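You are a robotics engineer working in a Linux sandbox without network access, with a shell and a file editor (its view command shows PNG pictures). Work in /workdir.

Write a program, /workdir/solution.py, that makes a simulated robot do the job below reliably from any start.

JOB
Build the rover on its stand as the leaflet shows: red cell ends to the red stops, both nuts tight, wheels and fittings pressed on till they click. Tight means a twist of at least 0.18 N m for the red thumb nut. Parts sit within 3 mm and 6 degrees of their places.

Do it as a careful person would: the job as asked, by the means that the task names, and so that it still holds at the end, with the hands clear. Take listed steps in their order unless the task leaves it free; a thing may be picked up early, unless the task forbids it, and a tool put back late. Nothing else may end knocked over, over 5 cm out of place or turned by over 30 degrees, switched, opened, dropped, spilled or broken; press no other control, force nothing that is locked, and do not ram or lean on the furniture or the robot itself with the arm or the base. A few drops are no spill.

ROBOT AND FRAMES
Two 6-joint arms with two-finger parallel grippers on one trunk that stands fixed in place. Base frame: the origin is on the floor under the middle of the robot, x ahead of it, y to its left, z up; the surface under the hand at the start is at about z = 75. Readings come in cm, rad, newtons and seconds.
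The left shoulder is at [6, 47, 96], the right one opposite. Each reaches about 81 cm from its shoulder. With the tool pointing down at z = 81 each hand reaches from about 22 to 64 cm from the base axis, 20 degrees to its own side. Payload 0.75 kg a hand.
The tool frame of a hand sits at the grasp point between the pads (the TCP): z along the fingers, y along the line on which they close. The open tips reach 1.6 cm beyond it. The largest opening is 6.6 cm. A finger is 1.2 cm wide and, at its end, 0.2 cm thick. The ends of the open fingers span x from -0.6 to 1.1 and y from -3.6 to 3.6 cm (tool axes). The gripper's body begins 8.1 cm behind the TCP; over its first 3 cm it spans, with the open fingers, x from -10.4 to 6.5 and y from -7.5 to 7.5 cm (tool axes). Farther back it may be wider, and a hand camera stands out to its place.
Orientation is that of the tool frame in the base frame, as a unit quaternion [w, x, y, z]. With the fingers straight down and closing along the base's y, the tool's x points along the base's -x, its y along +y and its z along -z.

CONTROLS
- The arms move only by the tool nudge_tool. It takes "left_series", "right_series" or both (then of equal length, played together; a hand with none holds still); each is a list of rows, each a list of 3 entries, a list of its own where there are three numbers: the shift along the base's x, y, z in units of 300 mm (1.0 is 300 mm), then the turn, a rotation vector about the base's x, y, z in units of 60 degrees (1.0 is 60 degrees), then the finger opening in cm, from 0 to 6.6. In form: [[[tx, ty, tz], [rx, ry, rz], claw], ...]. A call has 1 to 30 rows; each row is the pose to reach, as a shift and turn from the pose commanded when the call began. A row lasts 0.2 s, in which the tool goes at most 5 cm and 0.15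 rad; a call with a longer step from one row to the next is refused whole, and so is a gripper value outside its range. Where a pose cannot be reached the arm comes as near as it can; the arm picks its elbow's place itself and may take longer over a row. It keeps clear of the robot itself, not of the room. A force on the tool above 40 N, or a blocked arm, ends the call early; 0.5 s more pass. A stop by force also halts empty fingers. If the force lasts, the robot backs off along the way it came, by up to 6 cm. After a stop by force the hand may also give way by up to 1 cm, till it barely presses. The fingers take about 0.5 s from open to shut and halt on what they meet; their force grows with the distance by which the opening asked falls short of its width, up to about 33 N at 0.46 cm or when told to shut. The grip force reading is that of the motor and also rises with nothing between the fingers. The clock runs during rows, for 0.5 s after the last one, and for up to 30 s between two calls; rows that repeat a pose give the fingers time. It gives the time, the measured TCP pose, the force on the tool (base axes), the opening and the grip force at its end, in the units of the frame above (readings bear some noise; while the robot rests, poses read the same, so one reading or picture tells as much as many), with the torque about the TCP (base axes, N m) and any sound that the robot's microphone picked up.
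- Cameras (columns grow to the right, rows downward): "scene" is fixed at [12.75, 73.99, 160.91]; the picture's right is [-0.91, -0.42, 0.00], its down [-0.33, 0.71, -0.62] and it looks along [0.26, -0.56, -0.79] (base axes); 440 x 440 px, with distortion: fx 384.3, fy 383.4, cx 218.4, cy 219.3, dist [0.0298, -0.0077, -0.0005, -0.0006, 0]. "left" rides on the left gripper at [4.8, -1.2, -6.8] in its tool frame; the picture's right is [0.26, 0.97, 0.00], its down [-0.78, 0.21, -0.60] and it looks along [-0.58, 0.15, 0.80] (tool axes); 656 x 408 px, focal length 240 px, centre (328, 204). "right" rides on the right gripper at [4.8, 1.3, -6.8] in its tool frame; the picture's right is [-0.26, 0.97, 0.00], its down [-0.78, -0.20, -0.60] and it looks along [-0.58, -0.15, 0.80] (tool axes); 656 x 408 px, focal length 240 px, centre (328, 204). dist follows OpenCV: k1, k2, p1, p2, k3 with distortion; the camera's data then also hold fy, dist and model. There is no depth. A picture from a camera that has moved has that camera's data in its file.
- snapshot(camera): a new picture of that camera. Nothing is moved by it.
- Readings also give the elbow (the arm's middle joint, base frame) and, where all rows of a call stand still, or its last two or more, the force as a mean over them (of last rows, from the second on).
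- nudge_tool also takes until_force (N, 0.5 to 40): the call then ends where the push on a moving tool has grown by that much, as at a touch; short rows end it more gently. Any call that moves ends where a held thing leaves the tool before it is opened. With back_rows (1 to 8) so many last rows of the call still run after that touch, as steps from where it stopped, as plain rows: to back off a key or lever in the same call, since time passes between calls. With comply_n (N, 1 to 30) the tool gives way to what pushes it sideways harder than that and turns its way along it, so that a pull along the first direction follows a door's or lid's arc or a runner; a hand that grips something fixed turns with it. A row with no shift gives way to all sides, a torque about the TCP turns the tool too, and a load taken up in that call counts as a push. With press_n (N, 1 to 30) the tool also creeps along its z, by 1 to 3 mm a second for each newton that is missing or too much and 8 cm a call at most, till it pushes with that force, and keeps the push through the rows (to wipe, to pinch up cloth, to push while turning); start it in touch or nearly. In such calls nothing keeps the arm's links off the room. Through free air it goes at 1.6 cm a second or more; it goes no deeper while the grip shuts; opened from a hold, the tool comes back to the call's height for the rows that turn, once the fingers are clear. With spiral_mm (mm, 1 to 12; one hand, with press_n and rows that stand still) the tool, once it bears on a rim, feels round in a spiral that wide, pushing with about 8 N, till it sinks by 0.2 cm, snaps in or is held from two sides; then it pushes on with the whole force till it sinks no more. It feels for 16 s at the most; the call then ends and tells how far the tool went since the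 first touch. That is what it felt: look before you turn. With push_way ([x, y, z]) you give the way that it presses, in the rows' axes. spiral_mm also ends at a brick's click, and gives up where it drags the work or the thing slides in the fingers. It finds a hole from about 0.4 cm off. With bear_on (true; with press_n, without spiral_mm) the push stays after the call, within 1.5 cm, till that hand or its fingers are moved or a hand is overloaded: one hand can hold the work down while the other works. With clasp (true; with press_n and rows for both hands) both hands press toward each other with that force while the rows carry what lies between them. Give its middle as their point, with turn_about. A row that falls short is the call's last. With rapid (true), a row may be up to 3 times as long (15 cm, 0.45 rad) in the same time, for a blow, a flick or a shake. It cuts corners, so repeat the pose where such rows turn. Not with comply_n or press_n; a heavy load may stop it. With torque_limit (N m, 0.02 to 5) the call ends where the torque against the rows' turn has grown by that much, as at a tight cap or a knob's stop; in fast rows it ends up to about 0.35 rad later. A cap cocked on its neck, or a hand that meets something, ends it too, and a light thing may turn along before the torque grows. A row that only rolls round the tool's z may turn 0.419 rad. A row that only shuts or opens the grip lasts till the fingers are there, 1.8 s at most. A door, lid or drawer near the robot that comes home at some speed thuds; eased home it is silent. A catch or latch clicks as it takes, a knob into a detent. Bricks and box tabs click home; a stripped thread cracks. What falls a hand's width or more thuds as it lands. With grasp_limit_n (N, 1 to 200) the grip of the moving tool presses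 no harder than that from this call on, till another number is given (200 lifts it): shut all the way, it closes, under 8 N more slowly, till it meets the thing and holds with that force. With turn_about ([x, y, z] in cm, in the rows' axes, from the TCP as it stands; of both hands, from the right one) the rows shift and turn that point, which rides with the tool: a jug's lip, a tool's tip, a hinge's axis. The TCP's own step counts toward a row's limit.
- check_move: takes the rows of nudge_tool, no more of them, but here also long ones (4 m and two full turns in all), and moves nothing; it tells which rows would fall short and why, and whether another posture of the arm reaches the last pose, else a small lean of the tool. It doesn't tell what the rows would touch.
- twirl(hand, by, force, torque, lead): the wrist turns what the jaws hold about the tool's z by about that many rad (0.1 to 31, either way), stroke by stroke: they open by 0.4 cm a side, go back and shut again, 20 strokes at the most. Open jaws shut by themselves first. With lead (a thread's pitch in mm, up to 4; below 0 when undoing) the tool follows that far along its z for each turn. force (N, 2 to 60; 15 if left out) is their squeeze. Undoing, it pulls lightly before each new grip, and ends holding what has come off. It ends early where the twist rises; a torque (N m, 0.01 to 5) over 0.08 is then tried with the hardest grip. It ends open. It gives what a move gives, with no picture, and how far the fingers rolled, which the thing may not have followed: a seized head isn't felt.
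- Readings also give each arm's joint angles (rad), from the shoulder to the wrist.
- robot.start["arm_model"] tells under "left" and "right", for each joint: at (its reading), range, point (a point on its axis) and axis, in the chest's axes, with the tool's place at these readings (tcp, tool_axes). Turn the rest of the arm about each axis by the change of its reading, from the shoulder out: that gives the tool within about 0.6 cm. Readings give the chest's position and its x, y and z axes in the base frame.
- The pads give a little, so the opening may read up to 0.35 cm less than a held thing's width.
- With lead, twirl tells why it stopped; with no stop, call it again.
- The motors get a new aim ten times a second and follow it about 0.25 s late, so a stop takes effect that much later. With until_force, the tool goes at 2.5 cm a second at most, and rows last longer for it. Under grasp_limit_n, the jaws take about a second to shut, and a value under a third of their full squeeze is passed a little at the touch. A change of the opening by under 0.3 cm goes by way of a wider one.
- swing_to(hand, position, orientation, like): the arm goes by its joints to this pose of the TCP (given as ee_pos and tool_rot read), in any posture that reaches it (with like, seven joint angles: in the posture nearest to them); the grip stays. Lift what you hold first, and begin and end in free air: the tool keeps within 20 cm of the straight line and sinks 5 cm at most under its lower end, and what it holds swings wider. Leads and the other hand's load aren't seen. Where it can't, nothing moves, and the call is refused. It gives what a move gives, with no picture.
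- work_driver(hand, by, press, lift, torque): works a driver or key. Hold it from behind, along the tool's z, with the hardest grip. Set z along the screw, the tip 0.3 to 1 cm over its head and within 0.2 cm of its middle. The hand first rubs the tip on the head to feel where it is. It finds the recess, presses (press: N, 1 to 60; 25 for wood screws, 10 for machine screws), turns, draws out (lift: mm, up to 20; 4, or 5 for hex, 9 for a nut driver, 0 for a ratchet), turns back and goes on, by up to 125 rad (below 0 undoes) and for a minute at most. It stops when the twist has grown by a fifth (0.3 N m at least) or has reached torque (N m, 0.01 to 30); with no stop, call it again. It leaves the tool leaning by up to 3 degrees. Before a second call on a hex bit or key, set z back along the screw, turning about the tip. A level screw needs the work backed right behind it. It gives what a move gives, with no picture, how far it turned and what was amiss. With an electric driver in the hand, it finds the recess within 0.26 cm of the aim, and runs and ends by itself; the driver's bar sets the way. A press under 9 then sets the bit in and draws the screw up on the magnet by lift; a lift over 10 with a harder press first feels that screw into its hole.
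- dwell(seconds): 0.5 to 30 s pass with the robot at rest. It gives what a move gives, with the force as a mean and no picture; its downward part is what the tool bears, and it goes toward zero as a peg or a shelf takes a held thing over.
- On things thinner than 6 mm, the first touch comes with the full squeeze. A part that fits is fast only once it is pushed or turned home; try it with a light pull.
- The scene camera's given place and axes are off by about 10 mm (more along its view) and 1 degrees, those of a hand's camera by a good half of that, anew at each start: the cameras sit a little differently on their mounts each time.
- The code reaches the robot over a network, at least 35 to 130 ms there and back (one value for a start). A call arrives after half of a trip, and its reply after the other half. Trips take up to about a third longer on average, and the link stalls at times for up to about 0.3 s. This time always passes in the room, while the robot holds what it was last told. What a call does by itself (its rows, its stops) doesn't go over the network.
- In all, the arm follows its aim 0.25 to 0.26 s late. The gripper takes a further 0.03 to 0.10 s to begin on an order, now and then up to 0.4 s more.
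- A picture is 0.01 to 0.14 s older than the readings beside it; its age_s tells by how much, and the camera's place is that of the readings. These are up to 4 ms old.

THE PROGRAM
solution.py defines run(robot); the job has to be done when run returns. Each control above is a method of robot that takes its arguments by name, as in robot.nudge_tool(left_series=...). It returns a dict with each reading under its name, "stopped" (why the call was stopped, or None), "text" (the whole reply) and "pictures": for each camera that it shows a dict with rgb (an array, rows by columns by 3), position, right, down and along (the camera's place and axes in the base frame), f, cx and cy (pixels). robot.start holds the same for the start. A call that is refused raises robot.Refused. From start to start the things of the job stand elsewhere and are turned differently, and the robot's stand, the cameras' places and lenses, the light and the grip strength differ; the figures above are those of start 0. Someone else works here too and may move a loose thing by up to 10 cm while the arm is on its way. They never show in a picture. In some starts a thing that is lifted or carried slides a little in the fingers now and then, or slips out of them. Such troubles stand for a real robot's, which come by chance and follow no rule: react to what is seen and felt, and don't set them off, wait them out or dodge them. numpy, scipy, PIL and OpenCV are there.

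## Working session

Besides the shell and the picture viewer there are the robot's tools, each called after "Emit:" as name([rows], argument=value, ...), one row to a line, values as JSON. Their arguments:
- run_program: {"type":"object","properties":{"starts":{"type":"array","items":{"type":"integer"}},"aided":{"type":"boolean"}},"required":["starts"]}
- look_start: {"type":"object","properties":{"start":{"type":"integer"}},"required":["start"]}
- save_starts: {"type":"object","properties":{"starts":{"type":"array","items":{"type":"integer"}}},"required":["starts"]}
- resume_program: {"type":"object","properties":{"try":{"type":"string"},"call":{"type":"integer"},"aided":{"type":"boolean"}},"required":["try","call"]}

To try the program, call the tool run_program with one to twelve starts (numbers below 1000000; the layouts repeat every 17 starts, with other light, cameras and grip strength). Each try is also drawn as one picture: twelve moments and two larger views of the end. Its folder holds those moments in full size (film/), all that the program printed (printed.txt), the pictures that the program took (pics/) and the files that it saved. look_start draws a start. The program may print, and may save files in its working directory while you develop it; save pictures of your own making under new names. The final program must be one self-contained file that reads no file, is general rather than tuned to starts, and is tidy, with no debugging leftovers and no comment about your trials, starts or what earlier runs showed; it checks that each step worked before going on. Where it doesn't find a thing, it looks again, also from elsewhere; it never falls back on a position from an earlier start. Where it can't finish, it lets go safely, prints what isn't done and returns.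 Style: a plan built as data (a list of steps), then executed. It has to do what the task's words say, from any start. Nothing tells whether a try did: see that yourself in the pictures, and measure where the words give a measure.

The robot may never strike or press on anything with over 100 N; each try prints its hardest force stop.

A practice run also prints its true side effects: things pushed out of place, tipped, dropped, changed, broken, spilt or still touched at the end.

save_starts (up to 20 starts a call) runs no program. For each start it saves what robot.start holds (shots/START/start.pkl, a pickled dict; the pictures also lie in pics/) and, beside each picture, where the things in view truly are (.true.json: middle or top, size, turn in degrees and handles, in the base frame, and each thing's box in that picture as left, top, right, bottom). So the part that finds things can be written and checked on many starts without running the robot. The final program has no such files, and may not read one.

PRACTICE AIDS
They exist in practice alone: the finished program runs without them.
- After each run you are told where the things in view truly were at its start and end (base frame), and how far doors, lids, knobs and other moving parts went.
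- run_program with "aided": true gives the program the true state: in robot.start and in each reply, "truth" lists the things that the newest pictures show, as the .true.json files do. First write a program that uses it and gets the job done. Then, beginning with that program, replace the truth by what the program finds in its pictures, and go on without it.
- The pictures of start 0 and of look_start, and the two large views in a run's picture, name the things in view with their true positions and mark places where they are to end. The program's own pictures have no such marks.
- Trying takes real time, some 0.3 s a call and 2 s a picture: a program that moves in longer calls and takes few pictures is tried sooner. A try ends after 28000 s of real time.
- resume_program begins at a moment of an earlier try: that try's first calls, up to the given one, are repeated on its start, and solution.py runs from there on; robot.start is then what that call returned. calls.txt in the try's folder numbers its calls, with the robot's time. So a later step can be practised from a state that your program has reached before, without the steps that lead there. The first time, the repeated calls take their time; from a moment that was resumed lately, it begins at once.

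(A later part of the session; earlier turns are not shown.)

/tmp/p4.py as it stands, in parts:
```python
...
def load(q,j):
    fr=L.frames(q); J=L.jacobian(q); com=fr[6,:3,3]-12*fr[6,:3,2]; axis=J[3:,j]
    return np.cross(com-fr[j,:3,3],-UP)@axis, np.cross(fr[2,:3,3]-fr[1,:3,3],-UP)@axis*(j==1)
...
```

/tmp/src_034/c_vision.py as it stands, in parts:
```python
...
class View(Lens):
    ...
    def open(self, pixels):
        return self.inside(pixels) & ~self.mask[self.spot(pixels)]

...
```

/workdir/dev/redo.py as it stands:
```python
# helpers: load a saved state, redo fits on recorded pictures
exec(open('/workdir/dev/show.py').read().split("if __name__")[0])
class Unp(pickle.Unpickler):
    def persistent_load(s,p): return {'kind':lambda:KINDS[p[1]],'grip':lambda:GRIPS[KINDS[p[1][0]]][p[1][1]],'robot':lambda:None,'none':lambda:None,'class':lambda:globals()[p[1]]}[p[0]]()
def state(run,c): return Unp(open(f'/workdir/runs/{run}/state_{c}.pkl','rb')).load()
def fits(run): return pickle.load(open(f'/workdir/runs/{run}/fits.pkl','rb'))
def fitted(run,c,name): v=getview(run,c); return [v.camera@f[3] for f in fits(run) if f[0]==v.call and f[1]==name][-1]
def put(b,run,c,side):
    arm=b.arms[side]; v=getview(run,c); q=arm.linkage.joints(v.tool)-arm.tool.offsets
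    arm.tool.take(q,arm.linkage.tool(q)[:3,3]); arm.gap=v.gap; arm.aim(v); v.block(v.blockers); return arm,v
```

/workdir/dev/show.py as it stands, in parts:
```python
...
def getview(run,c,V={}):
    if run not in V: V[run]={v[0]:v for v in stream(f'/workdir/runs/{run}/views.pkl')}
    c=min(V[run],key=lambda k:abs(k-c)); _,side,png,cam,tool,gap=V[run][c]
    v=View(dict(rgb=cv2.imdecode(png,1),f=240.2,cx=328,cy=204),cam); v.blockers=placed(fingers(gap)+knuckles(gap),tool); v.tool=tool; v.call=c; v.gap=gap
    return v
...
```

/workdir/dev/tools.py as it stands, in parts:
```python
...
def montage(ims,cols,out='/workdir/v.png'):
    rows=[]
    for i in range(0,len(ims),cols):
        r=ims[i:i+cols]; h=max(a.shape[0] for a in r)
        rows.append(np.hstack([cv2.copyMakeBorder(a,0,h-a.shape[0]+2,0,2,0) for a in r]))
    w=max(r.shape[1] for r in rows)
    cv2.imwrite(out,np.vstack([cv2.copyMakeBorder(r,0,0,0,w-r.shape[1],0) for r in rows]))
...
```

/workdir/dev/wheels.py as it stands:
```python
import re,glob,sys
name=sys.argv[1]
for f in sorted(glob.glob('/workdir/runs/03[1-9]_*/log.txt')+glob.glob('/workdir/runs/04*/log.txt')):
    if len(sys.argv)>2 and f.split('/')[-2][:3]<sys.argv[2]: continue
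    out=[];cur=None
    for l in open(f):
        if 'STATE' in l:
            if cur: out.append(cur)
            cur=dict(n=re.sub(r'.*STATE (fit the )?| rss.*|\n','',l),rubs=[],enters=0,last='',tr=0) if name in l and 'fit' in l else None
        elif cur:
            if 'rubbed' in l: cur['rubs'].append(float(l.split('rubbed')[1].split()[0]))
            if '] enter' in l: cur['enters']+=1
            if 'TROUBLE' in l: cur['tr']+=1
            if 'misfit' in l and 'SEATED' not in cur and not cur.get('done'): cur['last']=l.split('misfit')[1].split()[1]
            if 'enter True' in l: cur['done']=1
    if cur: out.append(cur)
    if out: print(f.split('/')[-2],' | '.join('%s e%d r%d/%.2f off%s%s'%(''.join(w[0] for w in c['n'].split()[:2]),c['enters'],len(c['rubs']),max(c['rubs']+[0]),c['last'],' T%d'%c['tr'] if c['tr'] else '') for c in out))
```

View /workdir/v.png

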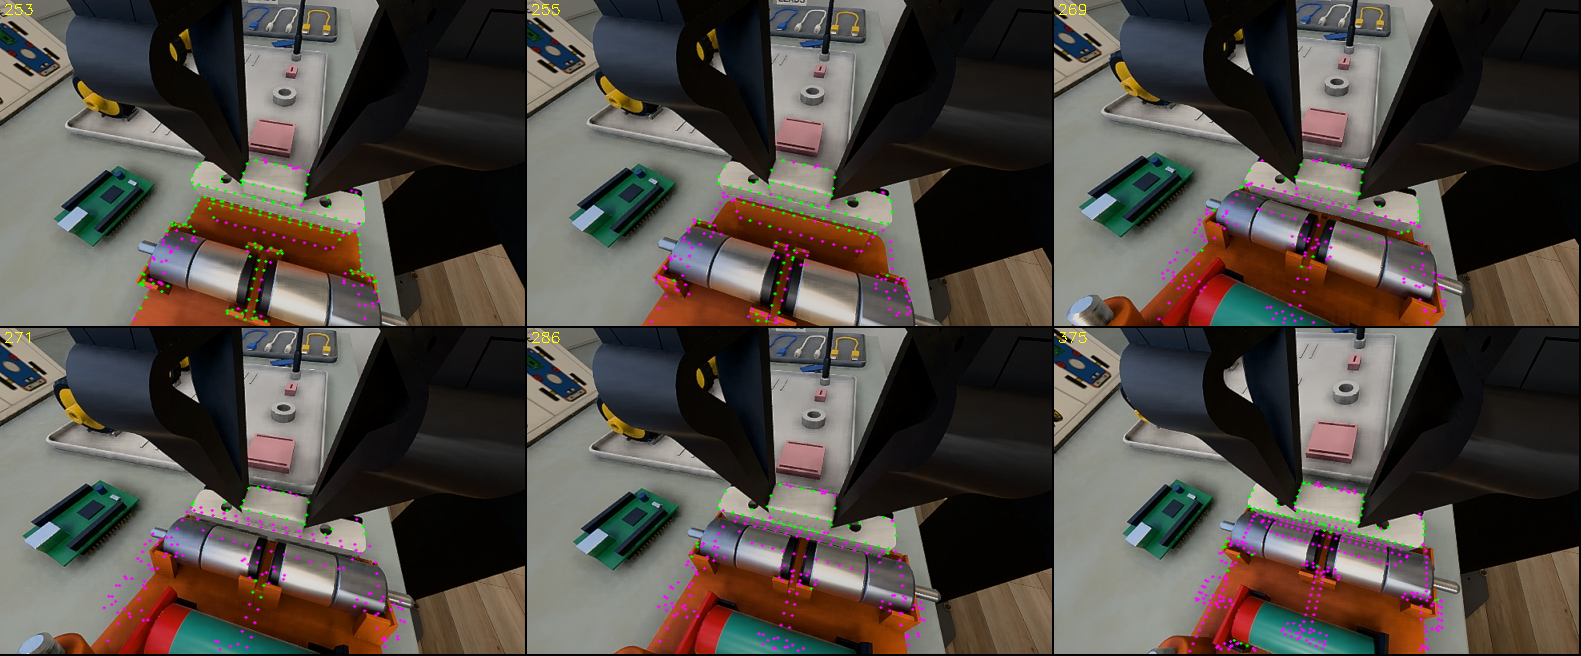

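```bash
cd /workdir; cat dev/cmds.py; python - <<'E'
import pickle,numpy as np
np.set_printoptions(precision=2,suppress=True,linewidth=200)
with open('/workdir/runs/034_start41/replies.pkl','rb') as f:
    while True:
        try: c,k,kw,o=pickle.load(f)
        except EOFError: break
        if 250<=c<=272 and k!='snapshot':
            r=kw['left_series']; print(c,len(r),np.array(r[-1][0])*30,np.array(r[-1][1])*60,np.array(o['left_ee_pos']),np.array(o['left_contact_force']),o.get('heard'),np.array(o['left_joint angles']).round(3).tolist())
E
```

```text
exec(open('/workdir/dev/redo.py').read())
def series(run,side='left'):
    """call, commanded joints, measured joints, force, claw; the command is rebuilt from the saved states"""
    L=Linkage(side); S={int(f.split('_')[-1][:-4]):f for f in glob.glob(f'/workdir/runs/{run}/state_*.pkl')}; out=[]; T=None
    for n,k,kw,r in stream(f'/workdir/runs/{run}/replies.pkl'):
        if n-1 in S: T=L.tool(state(run,n-1).arms[side].command)
        if side+'_series' in kw and T is not None:
            p,w,c=kw[side+'_series'][-1]; T=moved(T,np.r_[np.array(p)*30,np.array(w)*PI/3])
            out.append((n,L.joints(T),np.delete(r[side+'_joint angles'],2),np.array(r[side+'_contact_force']),len(kw[side+'_series']),r[side+'_ee_pos'],r[side+'_tool_rot']))
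    return out
if __name__=='__main__':
    A=series(sys.argv[1]); a,b=int(sys.argv[2]),int(sys.argv[3])
    for p,c in zip(A,A[1:]):
        if a<=c[0]<=b: print(c[0],c[4],'dcmd',np.rint(1000*(c[1]-p[1])).astype(int),'dq',np.rint(1000*(c[2]-p[2])).astype(int),'q-cmd',np.rint(1000*(c[2]-c[1])).astype(int),np.round(np.array(c[5])-p[5],2),c[3])
250 9 [-4.43 -6.86 -2.4 ] [  1.21   0.81 -36.35] [33.23 19.83 85.52] [ 0.9 -0.6  1. ] None [0.808, 0.283, 0.0, 1.918, -0.056, 0.935, -0.775]
252 4 [ 0.25  0.36 -2.09] [-2.6   0.22  0.8 ] [33.37 19.88 83.87] [-1.3  0.   8.3] None [0.787, 0.3, 0.0, 1.96, -0.019, 0.84, -0.81]
254 3 [-0.22 -0.18 -0.74] [-0.23  0.35 -0.22] [33.36 19.61 83.17] [ 1.  -0.5  7.8] None [0.787, 0.314, 0.0, 1.969, -0.003, 0.806, -0.812]
256 2 [ 0.04  0.25 -0.14] [-0.51  0.13 -0.02] [33.29 19.55 83.03] [ 3.  -3.2  7. ] None [0.784, 0.314, 0.0, 1.974, 0.01, 0.794, -0.833]
257 2 [0.04 0.15 0.32] [ 0.08 -0.21 -0.15] [33.25 19.58 83.04] [ 1.2 -5.1  7.1] None [0.784, 0.312, 0.0, 1.977, 0.012, 0.794, -0.834]
258 2 [-0.01  0.1  -0.03] [0.14 0.07 0.25] [33.22 19.64 83.13] [ 2.2 -5.2  7. ] None [0.784, 0.309, 0.0, 1.979, 0.012, 0.794, -0.836]
259 2 [-0.14  0.21 -0.61] [0.72 0.68 0.24] [33.17 19.68 82.99] [ 1.4 -4.5  9.1] None [0.784, 0.312, 0.0, 1.979, 0.012, 0.794, -0.834]
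260 2 [ 0.2  -0.12  0.13] [-0.14 -0.25 -0.54] [33.16 19.69 82.95] [-0.1 -4.9  7.7] None [0.784, 0.312, 0.0, 1.979, 0.012, 0.794, -0.834]
261 2 [ 0.1  -0.02  0.35] [-0.25 -0.34 -0.02] [33.15 19.72 83.  ] [-1.1 -4.   6.9] None [0.784, 0.312, 0.0, 1.977, 0.012, 0.801, -0.834]
262 2 [-0.1   0.16 -0.15] [ 0.11  0.05 -0.02] [33.14 19.73 82.98] [ 0.5 -4.7  7.5] None [0.784, 0.312, 0.0, 1.977, 0.01, 0.799, -0.834]
263 2 [ 0.06  0.01 -0.21] [0.33 0.31 0.01] [33.16 19.75 82.97] [ 0.1 -4.3  7.5] None [0.784, 0.312, 0.0, 1.979, 0.01, 0.799, -0.836]
264 2 [-0.05  0.1   0.21] [-0.19 -0.22  0.29] [33.21 20.08 82.87] [-0.6 -1.8  7.3] None [0.777, 0.314, 0.0, 1.981, 0.009, 0.803, -0.838]
265 2 [ 0.03 -0.63  0.53] [-0.88 -0.78 -0.3 ] [33.23 20.13 82.85] [ 0.7 -2.6  5.3] None [0.778, 0.314, 0.0, 1.983, 0.0, 0.801, -0.831]
266 2 [-0.05 -0.09  0.03] [-0.22  0.05 -0.49] [33.23 20.07 82.85] [ 1.3 -1.8  4.4] None [0.778, 0.312, 0.0, 1.984, 0.003, 0.798, -0.841]
267 2 [ 0.12 -0.19  0.18] [-0.29 -0.12  0.58] [33.21 20.07 82.87] [0.4 0.2 4.4] None [0.778, 0.312, 0.0, 1.983, 0.003, 0.798, -0.843]
268 3 [-0.53  0.45 -1.58] [1.09 1.26 0.09] [33.08 19.96 82.11] [ 1.5 -1.3  6.7] None [0.778, 0.33, 0.0, 1.988, 0.014, 0.778, -0.841]
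270 3 [ 0.23 -0.13 -0.62] [-0.08 -0.44 -0.23] [33.19 19.85 81.78] [-2.2  0.1 12.4] None [0.784, 0.339, 0.0, 1.988, 0.005, 0.766, -0.834]
272 3 [ 0.19 -0.2   0.04] [ 0.22 -0.57  0.3 ] [33.22 19.87 81.75] [-3.2  2.  14.1] None [0.785, 0.34, 0.0, 1.988, -0.005, 0.764, -0.826]
```

```bash
cd /workdir; cat > /tmp/z.py <<'E'
exec(open('/workdir/dev/redo.py').read())
run=sys.argv[1]; crop=[int(x) for x in sys.argv[2].split(',')]; sc=float(sys.argv[3]); ims=[]
for c in sys.argv[4:]:
    v=getview(run,int(c)); im=v.rgb[crop[1]:crop[3],crop[0]:crop[2]].clip(0,255).astype(np.uint8)
    im=cv2.resize(im,None,fx=sc,fy=sc,interpolation=cv2.INTER_CUBIC); cv2.putText(im,str(v.call),(3,15),0,.5,(255,255,0),1); ims.append(im)
montage(ims,2 if len(ims)<5 else 3)
E
python /tmp/z.py 034_start41 150,170,530,408 2 251 253 255 269; grep -n "BUMPER" src/g_planner.py
```

```text
62:    BUMPER: [g for lean in WIDE + (50, -50) for g in grips((np.clip(0.2 - lean / 75, 0.2, 0.6), 0, 1.95), Y, -Z, 3.16, 0, [lean])],
```

View /workdir/v.png

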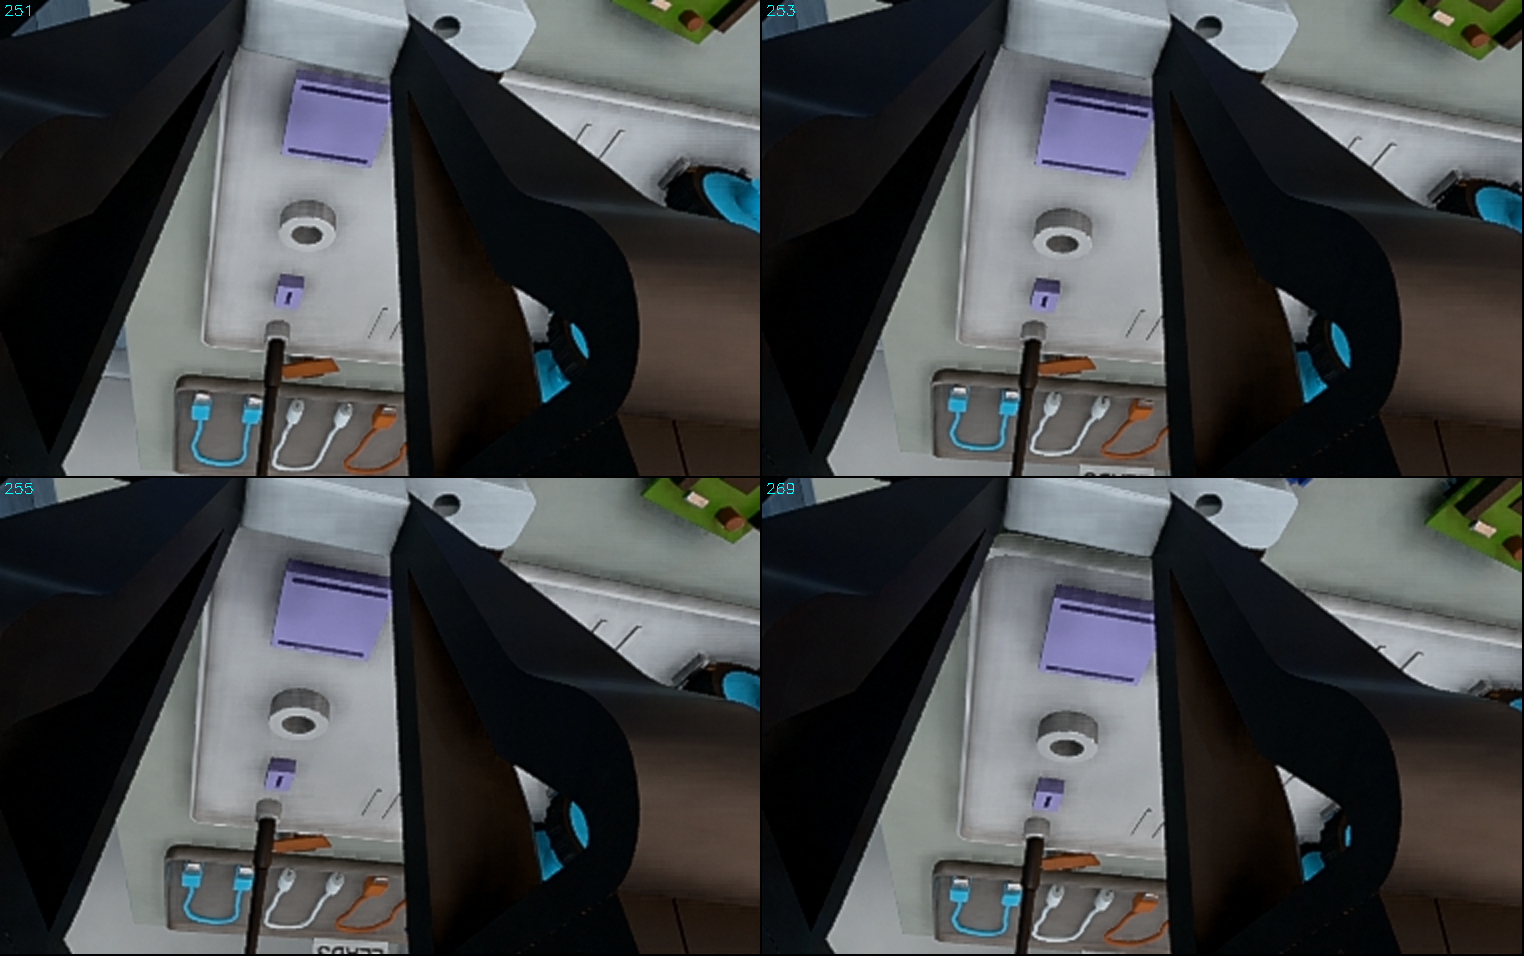

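```bash
cd /workdir; sed -i 's/im=v.rgb\[crop\[1\]/im=v.rgb[::-1,::-1,::-1][crop[1]/; s/(255,255,0)/(0,255,255)/' /tmp/z.py; cp /tmp/z.py dev/z.py; python /tmp/z.py 034_start41 150,170,530,408 2 251 253 255 269
```

```text
(no output)
```

View /workdir/v.png

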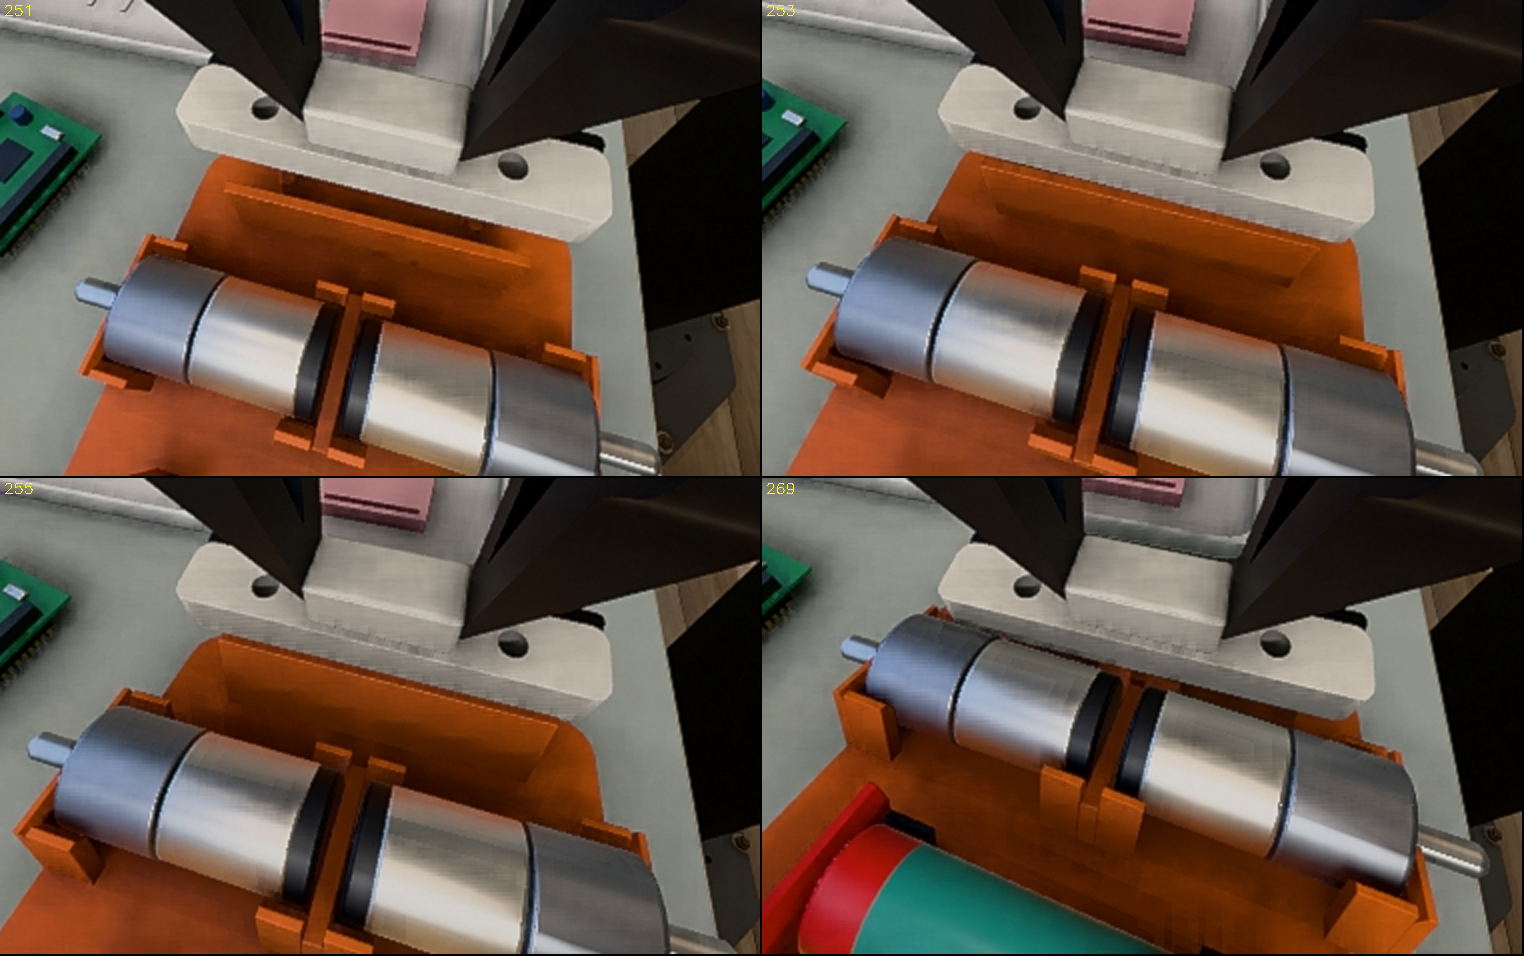

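```bash
cd /workdir; python dev/wheels.py bumper 031 | cut -c1-100 | awk '{printf "%s; ", $0}'; echo; python dev/wheels.py board 031 | cut -c1-100| awk '{printf "%s; ", $0}'; echo; for s in 45 63 50; do a=$(grep "STATE fit the bumper" runs/034_start$s/log.txt | tr -d '[' | cut -d' ' -f1); b=$(grep "STATE fit the deck" runs/034_start$s/log.txt | tr -d '[' | cut -d' ' -f1); awk -F'[][ ]' -v a=$a -v b=$b '$2>=a+9 && $2<=b' runs/034_start$s/log.txt | grep -v "see bumper" | cut -c1-130; echo; done
```

```text
031_start38 b e1 r0/0.00 off0.10; 031_start40 b e0 r0/0.00 off T6; 031_start47 b e2 r0/0.00 off0.02; 031_start51 b e1 r0/0.00 off0.05; 032_start52 b e4 r1/0.11 off0.03 T6; 032_start54 b e5 r0/0.00 off0.08 T3; 032_start57 b e1 r1/0.11 off0.08; 032_start64 b e1 r0/0.00 off0.06; 033_start36 b e1 r0/0.00 off0.01; 033_start41 b e1 r0/0.00 off0.04; 033_start42 b e1 r0/0.00 off0.08; 033_start44 b e2 r0/0.00 off0.03; 033_start56 b e1 r1/0.11 off0.08; 033_start60 b e9 r4/0.11 off0.02 T2; 033_start63 b e21 r19/0.33 off0.09 T5; 034_start36 b e1 r1/0.11 off0.10; 034_start41 b e9 r0/0.00 off0.08 T2; 034_start45 b e1 r1/0.11 off0.10; 034_start48 b e1 r1/0.11 off0.13; 034_start49 b e1 r0/0.00 off0.05; 034_start50 b e1 r0/0.00 off0.07; 034_start60 b e1 r0/0.00 off0.04; 034_start63 b e1 r0/0.00 off0.03; 
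031_start38 b e3 r0/0.00 off0.10; 031_start47 b e1 r0/0.00 off0.05; 031_start51 b e1 r0/0.00 off0.03; 032_start57 b e0 r0/0.00 off T6; 033_start36 b e1 r0/0.00 off0.05; 033_start41 b e1 r0/0.00 off0.03; 033_start42 b e1 r0/0.00 off0.02; 033_start44 b e1 r0/0.00 off0.02; 033_start56 b e1 r0/0.00 off0.10; 033_start60 b e1 r1/0.11 off0.03; 033_start63 b e1 r0/0.00 off0.05; 034_start36 b e12 r36/0.33 off0.65 T6; 034_start45 b e1 r0/0.00 off0.04; 034_start48 b e1 r0/0.00 off0.03; 034_start49 b e1 r0/0.00 off0.03; 034_start50 b e1 r1/0.11 off0.04; 034_start60 b e1 r0/0.00 off0.01; 034_start63 b e1 r0/0.00 off0.02; 
[262 354s]   see chassis True q1.01 sh0.42 n217 d [-0.06 -0.02 -0.04] [ 0.1 -0.   0.2]
[264 356s]   see chassis True q0.84 sh0.25 n49 d [-0.02 -0.01  0.01] [-0. -0.  0.]
[266 357s]   see chassis True q0.87 sh0.20 n27 d [-0.    0.02 -0.02] [0.  0.  0.1]
[268 358s]   see chassis True q0.93 sh0.20 n23 d [-0.01 -0.02 -0.01] [-0.  0.  0.]
[268 358s]   settled [-0.03 -0.02 -0.14] [-0.   0.  -0.3] F [1.3 0.2 0.6]
[268 358s]   misfit 1.49 0.03 0.3 off seat [-0.02  0.03  1.49] [0.  0.  0.3]
[269 360s]   bore [-0.04  0.03 -0.07] [0.2 0.2 0.1] F [ 1.4 -0.2  0.5] gap 3.09
[270 360s]   see chassis True q0.87 sh0.20 n29 d [ 0.01 -0.01 -0.01] [ 0.1 -0.   0. ]
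[270 360s]   misfit 1.09 0.02 0.5 off seat [ 0.01 -0.01  1.09] [ 0.5 -0.1 -0.1]
[271 361s]   bore [-0.08 -0.01 -0.2 ] [ 0.1  0.3 -0. ] F [-4.1  2.2  2.9] gap 3.09
[272 361s]   see chassis True q0.88 sh0.19 n27 d [-0.01  0.01  0.01] [-0. -0. -0.]
[272 361s]   misfit 0.82 0.09 0.4 off seat [0.01 0.08 0.82] [ 0.4 -0.1 -0.1]
[273 363s]   bore [-0.21  0.03 -0.42] [ 0.2  0.4 -0.1] F [-2.9  1.3  6.6] gap 3.09
[274 363s]   see chassis True q0.96 sh0.19 n28 d [-0.03  0.   -0.  ] [-0.   0.1 -0.1]
[274 363s]   misfit 0.76 0.16 0.7 off seat [0.01 0.14 0.77] [ 0.7 -0.2 -0.1]
[275 366s]   rubbed 0.11 [ 0.14 -0.13  0.34] [-0.2 -0.3 -0.2] F [ 3.4 -0.1 -1. ] gap 3.09
[276 366s]   see chassis True q0.94 sh0.20 n27 d [ 0.01 -0.02 -0.02] [0.  0.  0.1]
[276 366s]   misfit 0.46 0.14 0.2 off seat [-0.04 -0.13  0.46] [-0.1  0.1  0.1]
[277 368s]   bore [-0.06  0.02 -0.09] [ 0.1  0.2 -0. ] F [ 1.  -0.6  2.5] gap 3.09
[278 368s]   see chassis True q0.80 sh0.20 n25 d [-0.01  0.    0.01] [ 0.  -0.   0.1]
[278 368s]   misfit 0.11 0.10 0.4 off seat [-0.01 -0.11  0.11] [ 0.4 -0.2 -0.1]
[279 369s]    ! nudge_tool None ['heard: snap']
[279 369s]   bore [-0.04 -0.01 -0.09] [0.1 0.1 0.1] F [-1.1  1.9  0.6] gap 3.09
[280 370s]   bore [-0.02  0.02 -0.36] [0.1 0.2 0. ] F [-0.2  0.2  8.9] gap 3.09
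[281 371s]    ! nudge_tool None ['heard: pop']
[281 371s]   jaws left (4.36,) gap 4.38
[283 373s]    ! nudge_tool None ['heard: snap']
[283 373s]   jaws left (0,) gap 3.09
[284 374s]   bore [-0.05  0.02 -0.3 ] [ 0.1  0.2 -0.1] F [-0.6 -0.3  6.6] gap 3.09
[285 375s]   jaws left (4.36,) gap 4.38
[285 375s] press_home True
[285 375s] enter True
[286 376s]   jaws left (4.36,) gap 4.38
[288 377s]   see chassis True q0.88 sh0.26 n55 d [-0.04 -0.03  0.08] [ 0.  -0.4  0. ]
[288 377s]   misfit -0.09 0.07 0.4 off seat [ 0.04 -0.06 -0.09] [ 0.2  0.2 -0.2]
[288 377s] SEATED bumper True off seat [ 0.04 -0.06 -0.09] [ 0.2  0.2 -0.2]
[288 377s] STATE fit the deck rss 201 MB
[288 377s] route deck [46.71 56.13 77.67] left grip 1 lean 0 relay None

[345 478s]   settled [ 0.05  0.07 -0.1 ] [ 0.1 -0.2 -0.3] F [-2.1 -0.1  1. ]
[346 480s]   jaws left (0,) gap 3.09
[350 489s]   see chassis True q1.12 sh0.46 n267 d [-0.1   0.01 -0.04] [ 0.2 -0.1 -0.1]
[352 491s]   see chassis True q1.08 sh0.38 n223 d [-0.02 -0.   -0.03] [ 0.1 -0.1 -0. ]
[354 492s]   see chassis True q1.04 sh0.37 n215 d [ 0.   -0.   -0.01] [ 0.1 -0.   0. ]
[358 496s]   settled [ 0.04 -0.01  0.26] [ 0.2 -0.1 -0.3] F [ 5.2 -4.2 -2.1]
[358 496s]   misfit 1.09 0.04 0.4 off seat [-0.04  0.    1.09] [-0.3 -0.   0.3]
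[359 497s]   bore [-0.03 -0.01 -0.19] [ 0.1  0.2 -0. ] F [-3.9  3.9  0.9] gap 3.09
[360 497s]   see chassis True q1.00 sh0.32 n190 d [-0.01 -0.01 -0.03] [ 0.1 -0.1  0. ]
[360 497s]   misfit 0.76 0.09 0.3 off seat [-0.09 -0.03  0.76] [ 0.1 -0.2  0.1]
[361 499s]   bore [-0.08 -0.01 -0.3 ] [0.  0.3 0. ] F [-3.5  2.3  1. ] gap 3.09
[362 499s]   see chassis True q1.00 sh0.30 n197 d [-0.01 -0.01  0.  ] [ 0. -0.  0.]
[362 499s]   misfit 0.57 0.04 0.2 off seat [-0.04  0.02  0.57] [ 0.1 -0.1  0.1]
[363 500s]   bore [-0.09 -0.02 -0.31] [-0.1  0.1 -0. ] F [-3.6  2.8 -0.1] gap 3.09
[364 500s]   see chassis True q1.02 sh0.30 n188 d [-0.01 -0.01 -0.01] [ 0.  -0.1  0. ]
[364 500s]   misfit 0.38 0.03 0.4 off seat [-0.02  0.01  0.38] [ 0.4 -0.1  0.1]
[365 501s]   bore [-0.08  0.02 -0.35] [ 0.1  0.3 -0.1] F [-0.6  0.7  0.5] gap 3.09
[366 502s]   bore [-0.08  0.02 -0.27] [0.2 0.2 0.2] F [-1.6  0.7  3. ] gap 3.09
[367 504s]   bore [-0.12  0.02 -0.31] [0.2 0.4 0. ] F [1.7 0.3 1.2] gap 3.09
[368 505s]   bore [-0.12  0.02 -0.42] [0.1 0.5 0.1] F [-3.6  2.5  1.3] gap 3.09
[369 506s]   bore [-0.14  0.02 -0.54] [0.  0.5 0.1] F [-1.7  1.5  3.6] gap 3.09
[370 507s]    ! nudge_tool None ['heard: snap']
[370 507s]   bore [-0.13  0.03 -0.6 ] [0.  0.5 0.1] F [-4.5  1.8  3.8] gap 3.09
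[371 509s]   bore [-0.12  0.08 -0.33] [0.1 0.7 0. ] F [-1.4  0.9  6.3] gap 3.09
[372 510s]   jaws left (4.36,) gap 4.38
[372 510s] press_home True
[372 510s] enter True
[373 511s]   jaws left (4.36,) gap 4.38
[375 512s]   see chassis True q0.91 sh0.67 n509 d [-0.11  0.03  0.05] [-0.  -0.3 -0.1]
[375 512s]   misfit 0.07 0.11 0.2 off seat [ 0.11 -0.01  0.07] [0.2 0.1 0. ]
[375 512s] SEATED bumper True off seat [ 0.11 -0.01  0.07] [0.2 0.1 0. ]
[375 512s] STATE fit the deck rss 202 MB
[375 512s] route deck [49.81 36.36 77.67] left grip 24 lean 15 relay None

[309 417s]   see chassis True q0.88 sh0.55 n434 d [-0.03 -0.04 -0.04] [ 0.1 -0.1 -0.1]
[311 419s]   see chassis True q0.75 sh0.54 n411 d [ 0.   -0.01 -0.01] [-0.  0. -0.]
[313 420s]   see chassis True q0.70 sh0.56 n360 d [-0.01 -0.    0.  ] [-0.  0. -0.]
[313 420s]   settled [ 0.03 -0.04 -0.09] [-0.  -0.2 -0. ] F [0.  0.  1.6]
[313 420s]   misfit 1.44 0.05 0.2 off seat [ 0.02 -0.04  1.44] [-0.  -0.2  0. ]
[314 421s]   bore [-0.04  0.01  0.01] [0.1 0.1 0. ] F [1.  0.2 1.6] gap 3.05
[315 421s]   see chassis True q0.64 sh0.56 n359 d [-0. -0. -0.] [-0.  0. -0.]
[315 421s]   misfit 0.93 0.01 0.1 off seat [-0.01 -0.01  0.93] [ 0.1  0.  -0. ]
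[316 423s]   bore [0.01 0.1  0.03] [ 0.1  0.  -0. ] F [-0.8  0.2  1.2] gap 3.05
[317 423s]   see chassis True q0.64 sh0.58 n379 d [-0.   -0.01 -0.  ] [-0.  0. -0.]
[317 423s]   misfit 0.42 0.07 0.1 off seat [0.01 0.07 0.42] [ 0.1 -0.1 -0. ]
[318 424s]    ! nudge_tool None ['heard: snap']
[318 424s]   bore [ 0.01  0.05 -0.04] [ 0.1 -0.1 -0. ] F [-0.4  0.   2.8] gap 3.05
[319 425s]   bore [-0.01  0.03 -0.35] [0.1 0.1 0.2] F [-2.2  0.7  9.7] gap 3.05
[320 427s]   jaws left (4.36,) gap 4.37
[320 427s] press_home True
[320 427s] enter True
[321 427s]   jaws left (4.36,) gap 4.37
[323 429s]   see chassis True q0.91 sh0.84 n626 d [-0.02 -0.03 -0.06] [ 0.  -0.1  0. ]
[323 429s]   misfit -0.06 0.06 1.0 off seat [ 0.01  0.06 -0.07] [-0.3  1.  -0.1]
[323 429s] SEATED bumper True off seat [ 0.01  0.06 -0.07] [-0.3  1.  -0.1]
[323 429s] STATE fit the deck rss 202 MB
[323 429s] route deck [52.33 42.28 77.65] left grip 0 lean 1 relay None
```

```bash
cd /workdir; grep "STATE\|TROUBLE" runs/034_start36/log.txt | cut -c1-150 | tail -14; a=$(grep "STATE fit the board" runs/034_start36/log.txt | tr -d '[' | cut -d' ' -f1); awk -F'[][ ]' -v a=$a '$2>=a && $2<=a+52' runs/034_start36/log.txt | cut -c1-150
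```

```text
[283 412s] STATE fit the bumper rss 202 MB
[310 453s] STATE fit the deck rss 202 MB
[346 495s] STATE fit the left nut rss 202 MB
[367 525s] STATE tighten the left nut rss 202 MB
[462 724s] STATE fit the right nut rss 202 MB
[484 759s] STATE tighten the right nut rss 202 MB
[586 965s] STATE fit the sensor rss 202 MB
[631 1034s] STATE fit the board rss 202 MB
[752 1228s] TROUBLE fit the board the board doesn't go in insert < mount
[854 1396s] TROUBLE fit the board the board doesn't go in insert < mount
[989 1599s] TROUBLE fit the board the board doesn't go in insert < mount
[1033 1668s] TROUBLE fit the board the fingers don't close on the board alone take < fetch < bring < mount
[1076 1734s] TROUBLE fit the board the fingers don't close on the board alone take < fetch < bring < mount
[1119 1800s] TROUBLE fit the board the fingers don't close on the board alone take < fetch < bring < mount
[631 1034s]   see deck True q0.91 sh0.73 n557 d [-0.07  0.    0.04] [-0.3 -0.4  0. ]
[631 1034s]   see sensor True q1.59 sh1.00 n132 d [-0.13  0.01 -0.08] [-0.3 -1.6  0.1]
[631 1034s]   misfit 0.07 0.14 0.3 off seat [ 0.14 -0.05  0.07] [-0.1  0.3 -0.1]
[631 1034s] SEATED sensor True off seat [ 0.14 -0.05  0.07] [-0.1  0.3 -0.1]
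[631 1034s] STATE fit the board rss 202 MB
[631 1034s] route board [34.84  7.09 76.08] left grip 2 lean 15 relay None
[633 1038s]   see board True q0.93 sh1.00 n274 d [ 0.02 -0.02  0.08] [ 0.1  0.5 -0.1]
[635 1039s]   see board True q1.12 sh1.00 n349 d [-0.01  0.    0.01] [-0.  0. -0.]
[636 1040s]   settled [-0.03 -0.06  0.06] [ 0.  -0.1  0.1] F [-2.6  3.1  0.8]
[649 1054s]   settled [-0.15  0.42 -0.53] [0.8 0.3 0.2] F [-3.4  2.7 25.4]
[650 1055s]    ! nudge_tool stopped in row 1 (left hand): the force on the tool passed its limit at 40 N (the readings are from after the stop); the c
[650 1055s]   jaws left (0,) gap 4.55
[651 1056s]    ! nudge_tool None ['stops so far: 1, the hardest at 40 N']
[652 1062s]    ! nudge_tool None ['stops so far: 1, the hardest at 40 N']
[653 1064s]    ! nudge_tool None ['stops so far: 1, the hardest at 40 N']
[654 1064s]   see deck True q0.89 sh0.51 n379 d [-0.09 -0.04 -0.01] [ 0.  -0.   0.3]
[654 1064s]   see board True q1.05 sh0.97 n396 d [0.09 0.42 0.09] [ 0.8 -0.4 -0.2]
[655 1066s]    ! nudge_tool None ['stops so far: 1, the hardest at 40 N']
[656 1066s]   see deck True q1.15 sh0.52 n420 d [-0.02  0.01  0.01] [0.  0.1 0.4]
[656 1066s]   see board True q1.06 sh0.99 n400 d [0.   0.01 0.  ] [-0.1  0.3 -0.1]
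[657 1068s]    ! nudge_tool None ['stops so far: 1, the hardest at 40 N']
[658 1068s]   see deck True q1.12 sh0.54 n428 d [-0.02  0.   -0.02] [-0.  -0.   0.1]
[658 1068s]   see board True q1.05 sh0.99 n399 d [ 0. -0.  0.] [ 0. -0.  0.]
[659 1070s]    ! nudge_tool None ['stops so far: 1, the hardest at 40 N']
[660 1071s]    ! nudge_tool None ['stops so far: 1, the hardest at 40 N']
[661 1073s]    ! nudge_tool None ['stops so far: 1, the hardest at 40 N']
[662 1074s]    ! nudge_tool None ['stops so far: 1, the hardest at 40 N']
[663 1076s]    ! nudge_tool None ['stops so far: 1, the hardest at 40 N']
[664 1077s]    ! nudge_tool None ['stops so far: 1, the hardest at 40 N']
[665 1078s]    ! nudge_tool None ['stops so far: 1, the hardest at 40 N']
[666 1080s]    ! nudge_tool None ['stops so far: 1, the hardest at 40 N']
[667 1081s]    ! nudge_tool None ['stops so far: 1, the hardest at 40 N']
[668 1083s]    ! nudge_tool None ['stops so far: 1, the hardest at 40 N']
[669 1084s]    ! nudge_tool None ['stops so far: 1, the hardest at 40 N']
[670 1085s]    ! nudge_tool None ['stops so far: 1, the hardest at 40 N']
[670 1085s]   settled [-0.96  0.62 -3.03] [ 0.2 -0.1  0.6] F [ 0.6 -1.8  0.3]
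[670 1085s]   misfit 3.88 1.14 0.6 off seat [ 0.97 -0.59  3.88] [-0.2  0.1 -0.6]
[671 1087s]    ! nudge_tool None ['stops so far: 1, the hardest at 40 N']
[671 1087s]   bore [-0.98  0.63 -2.86] [-0.1 -0.5  0.6] F [ 5.1 -3.9  0. ] gap 4.54
[672 1087s]   see deck True q1.22 sh0.39 n269 d [-0.01 -0.01  0.02] [ 0.  -0.   0.2]
[672 1087s]   see board True q1.00 sh0.99 n396 d [0.   0.   0.01] [-0.1  0.3 -0.1]
[672 1087s]   misfit 6.24 1.16 1.0 off seat [ 1.01 -0.62  6.24] [ 0.3  0.9 -0.4]
[673 1092s]    ! nudge_tool None ['stops so far: 1, the hardest at 40 N']
[673 1092s]   rubbed 0.11 [-0.79  0.52 -2.46] [-0.4 -0.8  0.9] F [-3.7  3.9 -0.8] gap 4.54
[674 1092s]   see deck True q1.20 sh0.35 n168 d [-0.02  0.01  0.02] [ 0.  -0.1  0. ]
[674 1092s]   see board True q1.07 sh0.99 n400 d [ 0.   -0.01 -0.  ] [ 0.2 -0.3  0.1]
[674 1092s]   misfit 8.72 1.06 1.1 off seat [ 0.94 -0.52  8.72] [ 0.3  0.5 -1. ]
[675 1096s]    ! nudge_tool None ['stops so far: 1, the hardest at 40 N']
[675 1096s]   rubbed 0.22 [-0.81  0.46 -2.43] [-0.5 -1.2  0.8] F [-5.   3.2 -1.6] gap 4.54
[676 1096s]   see deck True q1.13 sh0.29 n140 d [ 0.01 -0.    0.04] [ 0.  -0.1  0. ]
[676 1096s]   see board True q1.06 sh0.99 n401 d [0. 0. 0.] [-0.   0.2 -0. ]
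[676 1096s]   misfit 11.14 1.15 1.7 off seat [ 1.09 -0.45 11.14] [ 0.6  1.4 -0.8]
[677 1100s]    ! nudge_tool None ['stops so far: 1, the hardest at 40 N']
[677 1100s]   rubbed 0.33 [-0.78  0.42 -2.3 ] [-0.2 -1.1  1. ] F [-3.8  4.  -2.3] gap 4.54
[678 1100s]   see deck True q1.13 sh0.24 n126 d [ 0.   -0.    0.02] [ 0.  -0.1  0. ]
[678 1100s]   see board True q1.08 sh0.99 n399 d [ 0. -0. -0.] [ 0.1 -0.3  0. ]
[678 1100s]   misfit 13.46 1.23 1.4 off seat [ 1.17 -0.42 13.46] [ 0.2  0.9 -1.1]
[678 1100s] enter False
[678 1100s]   misfit 13.46 1.23 1.4 off seat [ 1.17 -0.42 13.46] [ 0.2  0.9 -1.1]
[679 1106s]    ! nudge_tool None ['stops so far: 1, the hardest at 40 N']
[680 1106s]   see deck True q1.01 sh0.49 n408 d [-0.07 -0.03 -0.04] [0.  0.1 0.3]
[680 1106s]   see board True q1.03 sh0.99 n398 d [-0.01  0.    0.01] [-0.1  0.3 -0.1]
[681 1109s]    ! nudge_tool None ['stops so far: 1, the hardest at 40 N']
[682 1109s]   see deck True q1.12 sh0.56 n424 d [-0.04 -0.01 -0.01] [0.  0.1 0.2]
[682 1109s]   see board True q1.04 sh0.99 n401 d [ 0.   -0.   -0.01] [-0.  -0.2  0.1]
[683 1110s]    ! nudge_tool None ['stops so far: 1, the hardest at 40 N']
```

```bash
cd /workdir; python - <<'E'
import pickle,numpy as np
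np.set_printoptions(precision=2,suppress=True,linewidth=200)
with open('/workdir/runs/034_start36/replies.pkl','rb') as f:
    while True:
        try: c,k,kw,o=pickle.load(f)
        except EOFError: break
        if 634<=c<=660 and k!='snapshot':
            r=kw['left_series']; print(c,len(r),np.array(r[-1][0])*30,np.array(r[-1][1])*60,r[-1][2],np.array(o['left_ee_pos']),np.array(o['left_contact_force']),o['left_finger_gap'],o.get('stopped'))
E
python dev/show.py 034_start36 633 635 654 1030; grep -n "BOARD" src/g_planner.py;  awk -F'[][ ]' '$2>=989 && $2<=1035' runs/034_start36/log.txt | grep -v "stops so far" | cut -c1-150
```

```text
634 4 [ 1.86  0.11 -3.51] [-0.21 -1.61  1.59] 6.6 [33.22  6.29 80.21] [-1.9  3.1  0.6] 6.58 None
636 2 [ 0.3  -0.07 -1.11] [ 0.04 -0.17  0.05] 6.0 [33.55  6.27 79.06] [-2.6  3.1  0.8] 5.97 None
637 4 [ 0.51 -0.07 -1.92] [ 0.01  0.   -0.02] 6.0 [34.04  5.89 77.78] [-4.5  5.4  8.1] 5.95 None
638 2 [-0.26  0.58 -0.62] [0.94 0.51 0.06] 6.0 [34.07  5.81 77.76] [-3.3  2.4 12.2] 5.95 None
639 2 [ 0.04 -0.02 -0.07] [ 0.27  0.2  -0.19] 6.0 [34.08  5.82 77.76] [-4.1  5.1 14.5] 5.94 None
640 2 [-0.16  0.33 -0.42] [ 0.41  0.33 -0.01] 6.0 [34.08  5.81 77.76] [-3.4  2.4 15.4] 5.95 None
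641 2 [-0.04  0.21 -0.2 ] [0.47 0.23 0.13] 6.0 [34.08  5.82 77.76] [-3.6  3.3 17.7] 5.95 None
642 2 [ 0.01  0.04 -0.18] [-0.04  0.09 -0.02] 6.0 [34.09  5.81 77.75] [-4.1  3.5 19.2] 5.95 None
643 2 [-0.02  0.12 -0.18] [0.19 0.15 0.05] 6.0 [34.11  5.79 77.75] [-5.6  3.8 20.6] 5.94 None
644 2 [-0.02  0.13 -0.18] [0.19 0.15 0.07] 6.0 [34.12  5.78 77.75] [-3.9  3.  22.3] 5.95 None
645 2 [-0.03  0.13 -0.18] [0.11 0.15 0.32] 6.0 [34.12  5.78 77.74] [-4.1  4.6 25.7] 5.95 None
646 2 [-0.05  0.21 -0.18] [ 0.51  0.22 -0.09] 6.0 [34.13  5.75 77.74] [-4.6  2.9 25.1] 5.92 None
647 2 [ 0.    0.1  -0.16] [0.   0.02 0.46] 6.0 [34.13  5.77 77.74] [-5.3  2.6 24.6] 5.95 None
648 2 [-0.06  0.18 -0.19] [ 0.54  0.26 -0.35] 6.0 [34.15  5.78 77.73] [-4.3  2.8 26.5] 5.96 None
649 2 [-0.17  0.01 -0.16] [ 0.24 -0.04  0.12] 6.0 [34.15  5.79 77.73] [-3.4  2.7 25.4] 6.01 None
650 1 [0. 0. 0.] [0. 0. 0.] 0.0 [34.17  5.81 77.78] [ 0.  -0.1  1.6] 4.55 stopped in row 1 (left hand): the force on the tool passed its limit at 40 N (the readings are from after the stop); the commanded pose is now the measured one
651 4 [ 0.25 -0.39  4.21] [-0.7  -0.5  -0.05] 0.0 [34.1   5.8  80.84] [-0.4  0.6 -2.7] 4.54 None
652 24 [ 7.15 12.46  7.27] [ -7.87   2.71 153.68] 0.0 [41.43 17.6  89.38] [-3.   3.5 -1.6] 4.54 None
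653 8 [ 0.48  2.32 -2.03] [ 4.25  3.39 27.38] 0.0 [42.31 19.64 87.88] [ 0.6 -0.5  1.1] 4.54 None
655 5 [ 1.59 -0.71  1.5 ] [-4.75 -5.2  -0.75] 0.0 [43.61 18.88 88.08] [ 4.9 -4.  -0.6] 4.54 None
657 7 [ 0.06  0.11 -0.38] [-0.41 -0.1  -0.36] 0.0 [43.62 19.1  87.74] [ 3.7 -2.4 -0.7] 4.54 None
659 4 [-0.11 -0.18 -0.03] [-0.03  0.01 -0.32] 0.0 [43.75 19.09 87.77] [ 4.  -2.3  0. ] 4.54 None
660 4 [-0.01 -0.02  0.  ] [-0.05  0.03  0.04] 0.0 [43.72 19.1  87.78] [ 4.2 -2.2 -1.3] 4.54 None
70:    BOARD: [g for x in (0, -1.5, 1.5) for g in grips((x, 0, 1.19), Y, -Z, 4.8, 0.45, WIDE + (49, -49), cost=abs(x) / 2)]
[989 1599s]   see deck True q1.11 sh0.49 n376 d [-0.   -0.02  0.  ] [0.  0.  0.2]
[989 1599s]   see board True q0.93 sh0.99 n388 d [0. 0. 0.] [-0.1  0.1 -0. ]
[989 1599s] TROUBLE fit the board the board doesn't go in insert < mount
[993 1608s]   see board True q1.23 sh0.99 n384 d [-0.    0.    0.01] [-0.  -0.1  0. ]
[994 1610s]   settled [-0.03 -0.18 -0.12] [-0.3 -0.1 -0. ] F [-2.2  3.   0.4]
[995 1612s]   bore [ 0.02  0.01 -0.21] [0.2 0.3 0.1] F [1.1 0.6 3.5] gap 4.69
[996 1613s]   jaws left (6.0,) gap 5.97
[1000 1621s]   see deck True q1.13 sh0.99 n430 d [-0.02  0.01  0.02] [-0.  -0.   0.2]
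[1000 1621s] route board [34.85  6.95 76.02] left grip 1 lean 1 relay None
[1002 1624s]   see board True q1.23 sh1.00 n243 d [-0.    0.08  0.06] [-1. -0.  0.]
[1004 1626s]   see board True q1.16 sh1.00 n332 d [ 0.05 -0.09 -0.12] [0.8 0.5 0.2]
[1017 1644s]   settled [-0.84  1.21 -3.3 ] [-0.8 -0.7  0.3] F [ 3.4 -4.4 -1.1]
[1030 1664s]   settled [-0.93  1.3  -3.27] [-0.8 -0.7 -0.1] F [ 0.1 -1.3  1.8]
[1031 1665s]   jaws left (0,) gap 0.0
[1032 1666s]   jaws left (6.0,) gap 5.99
[1033 1668s] TROUBLE fit the board the fingers don't close on the board alone take < fetch < bring < mount
[1035 1669s]   jaws left (6.0,) gap 5.99
```

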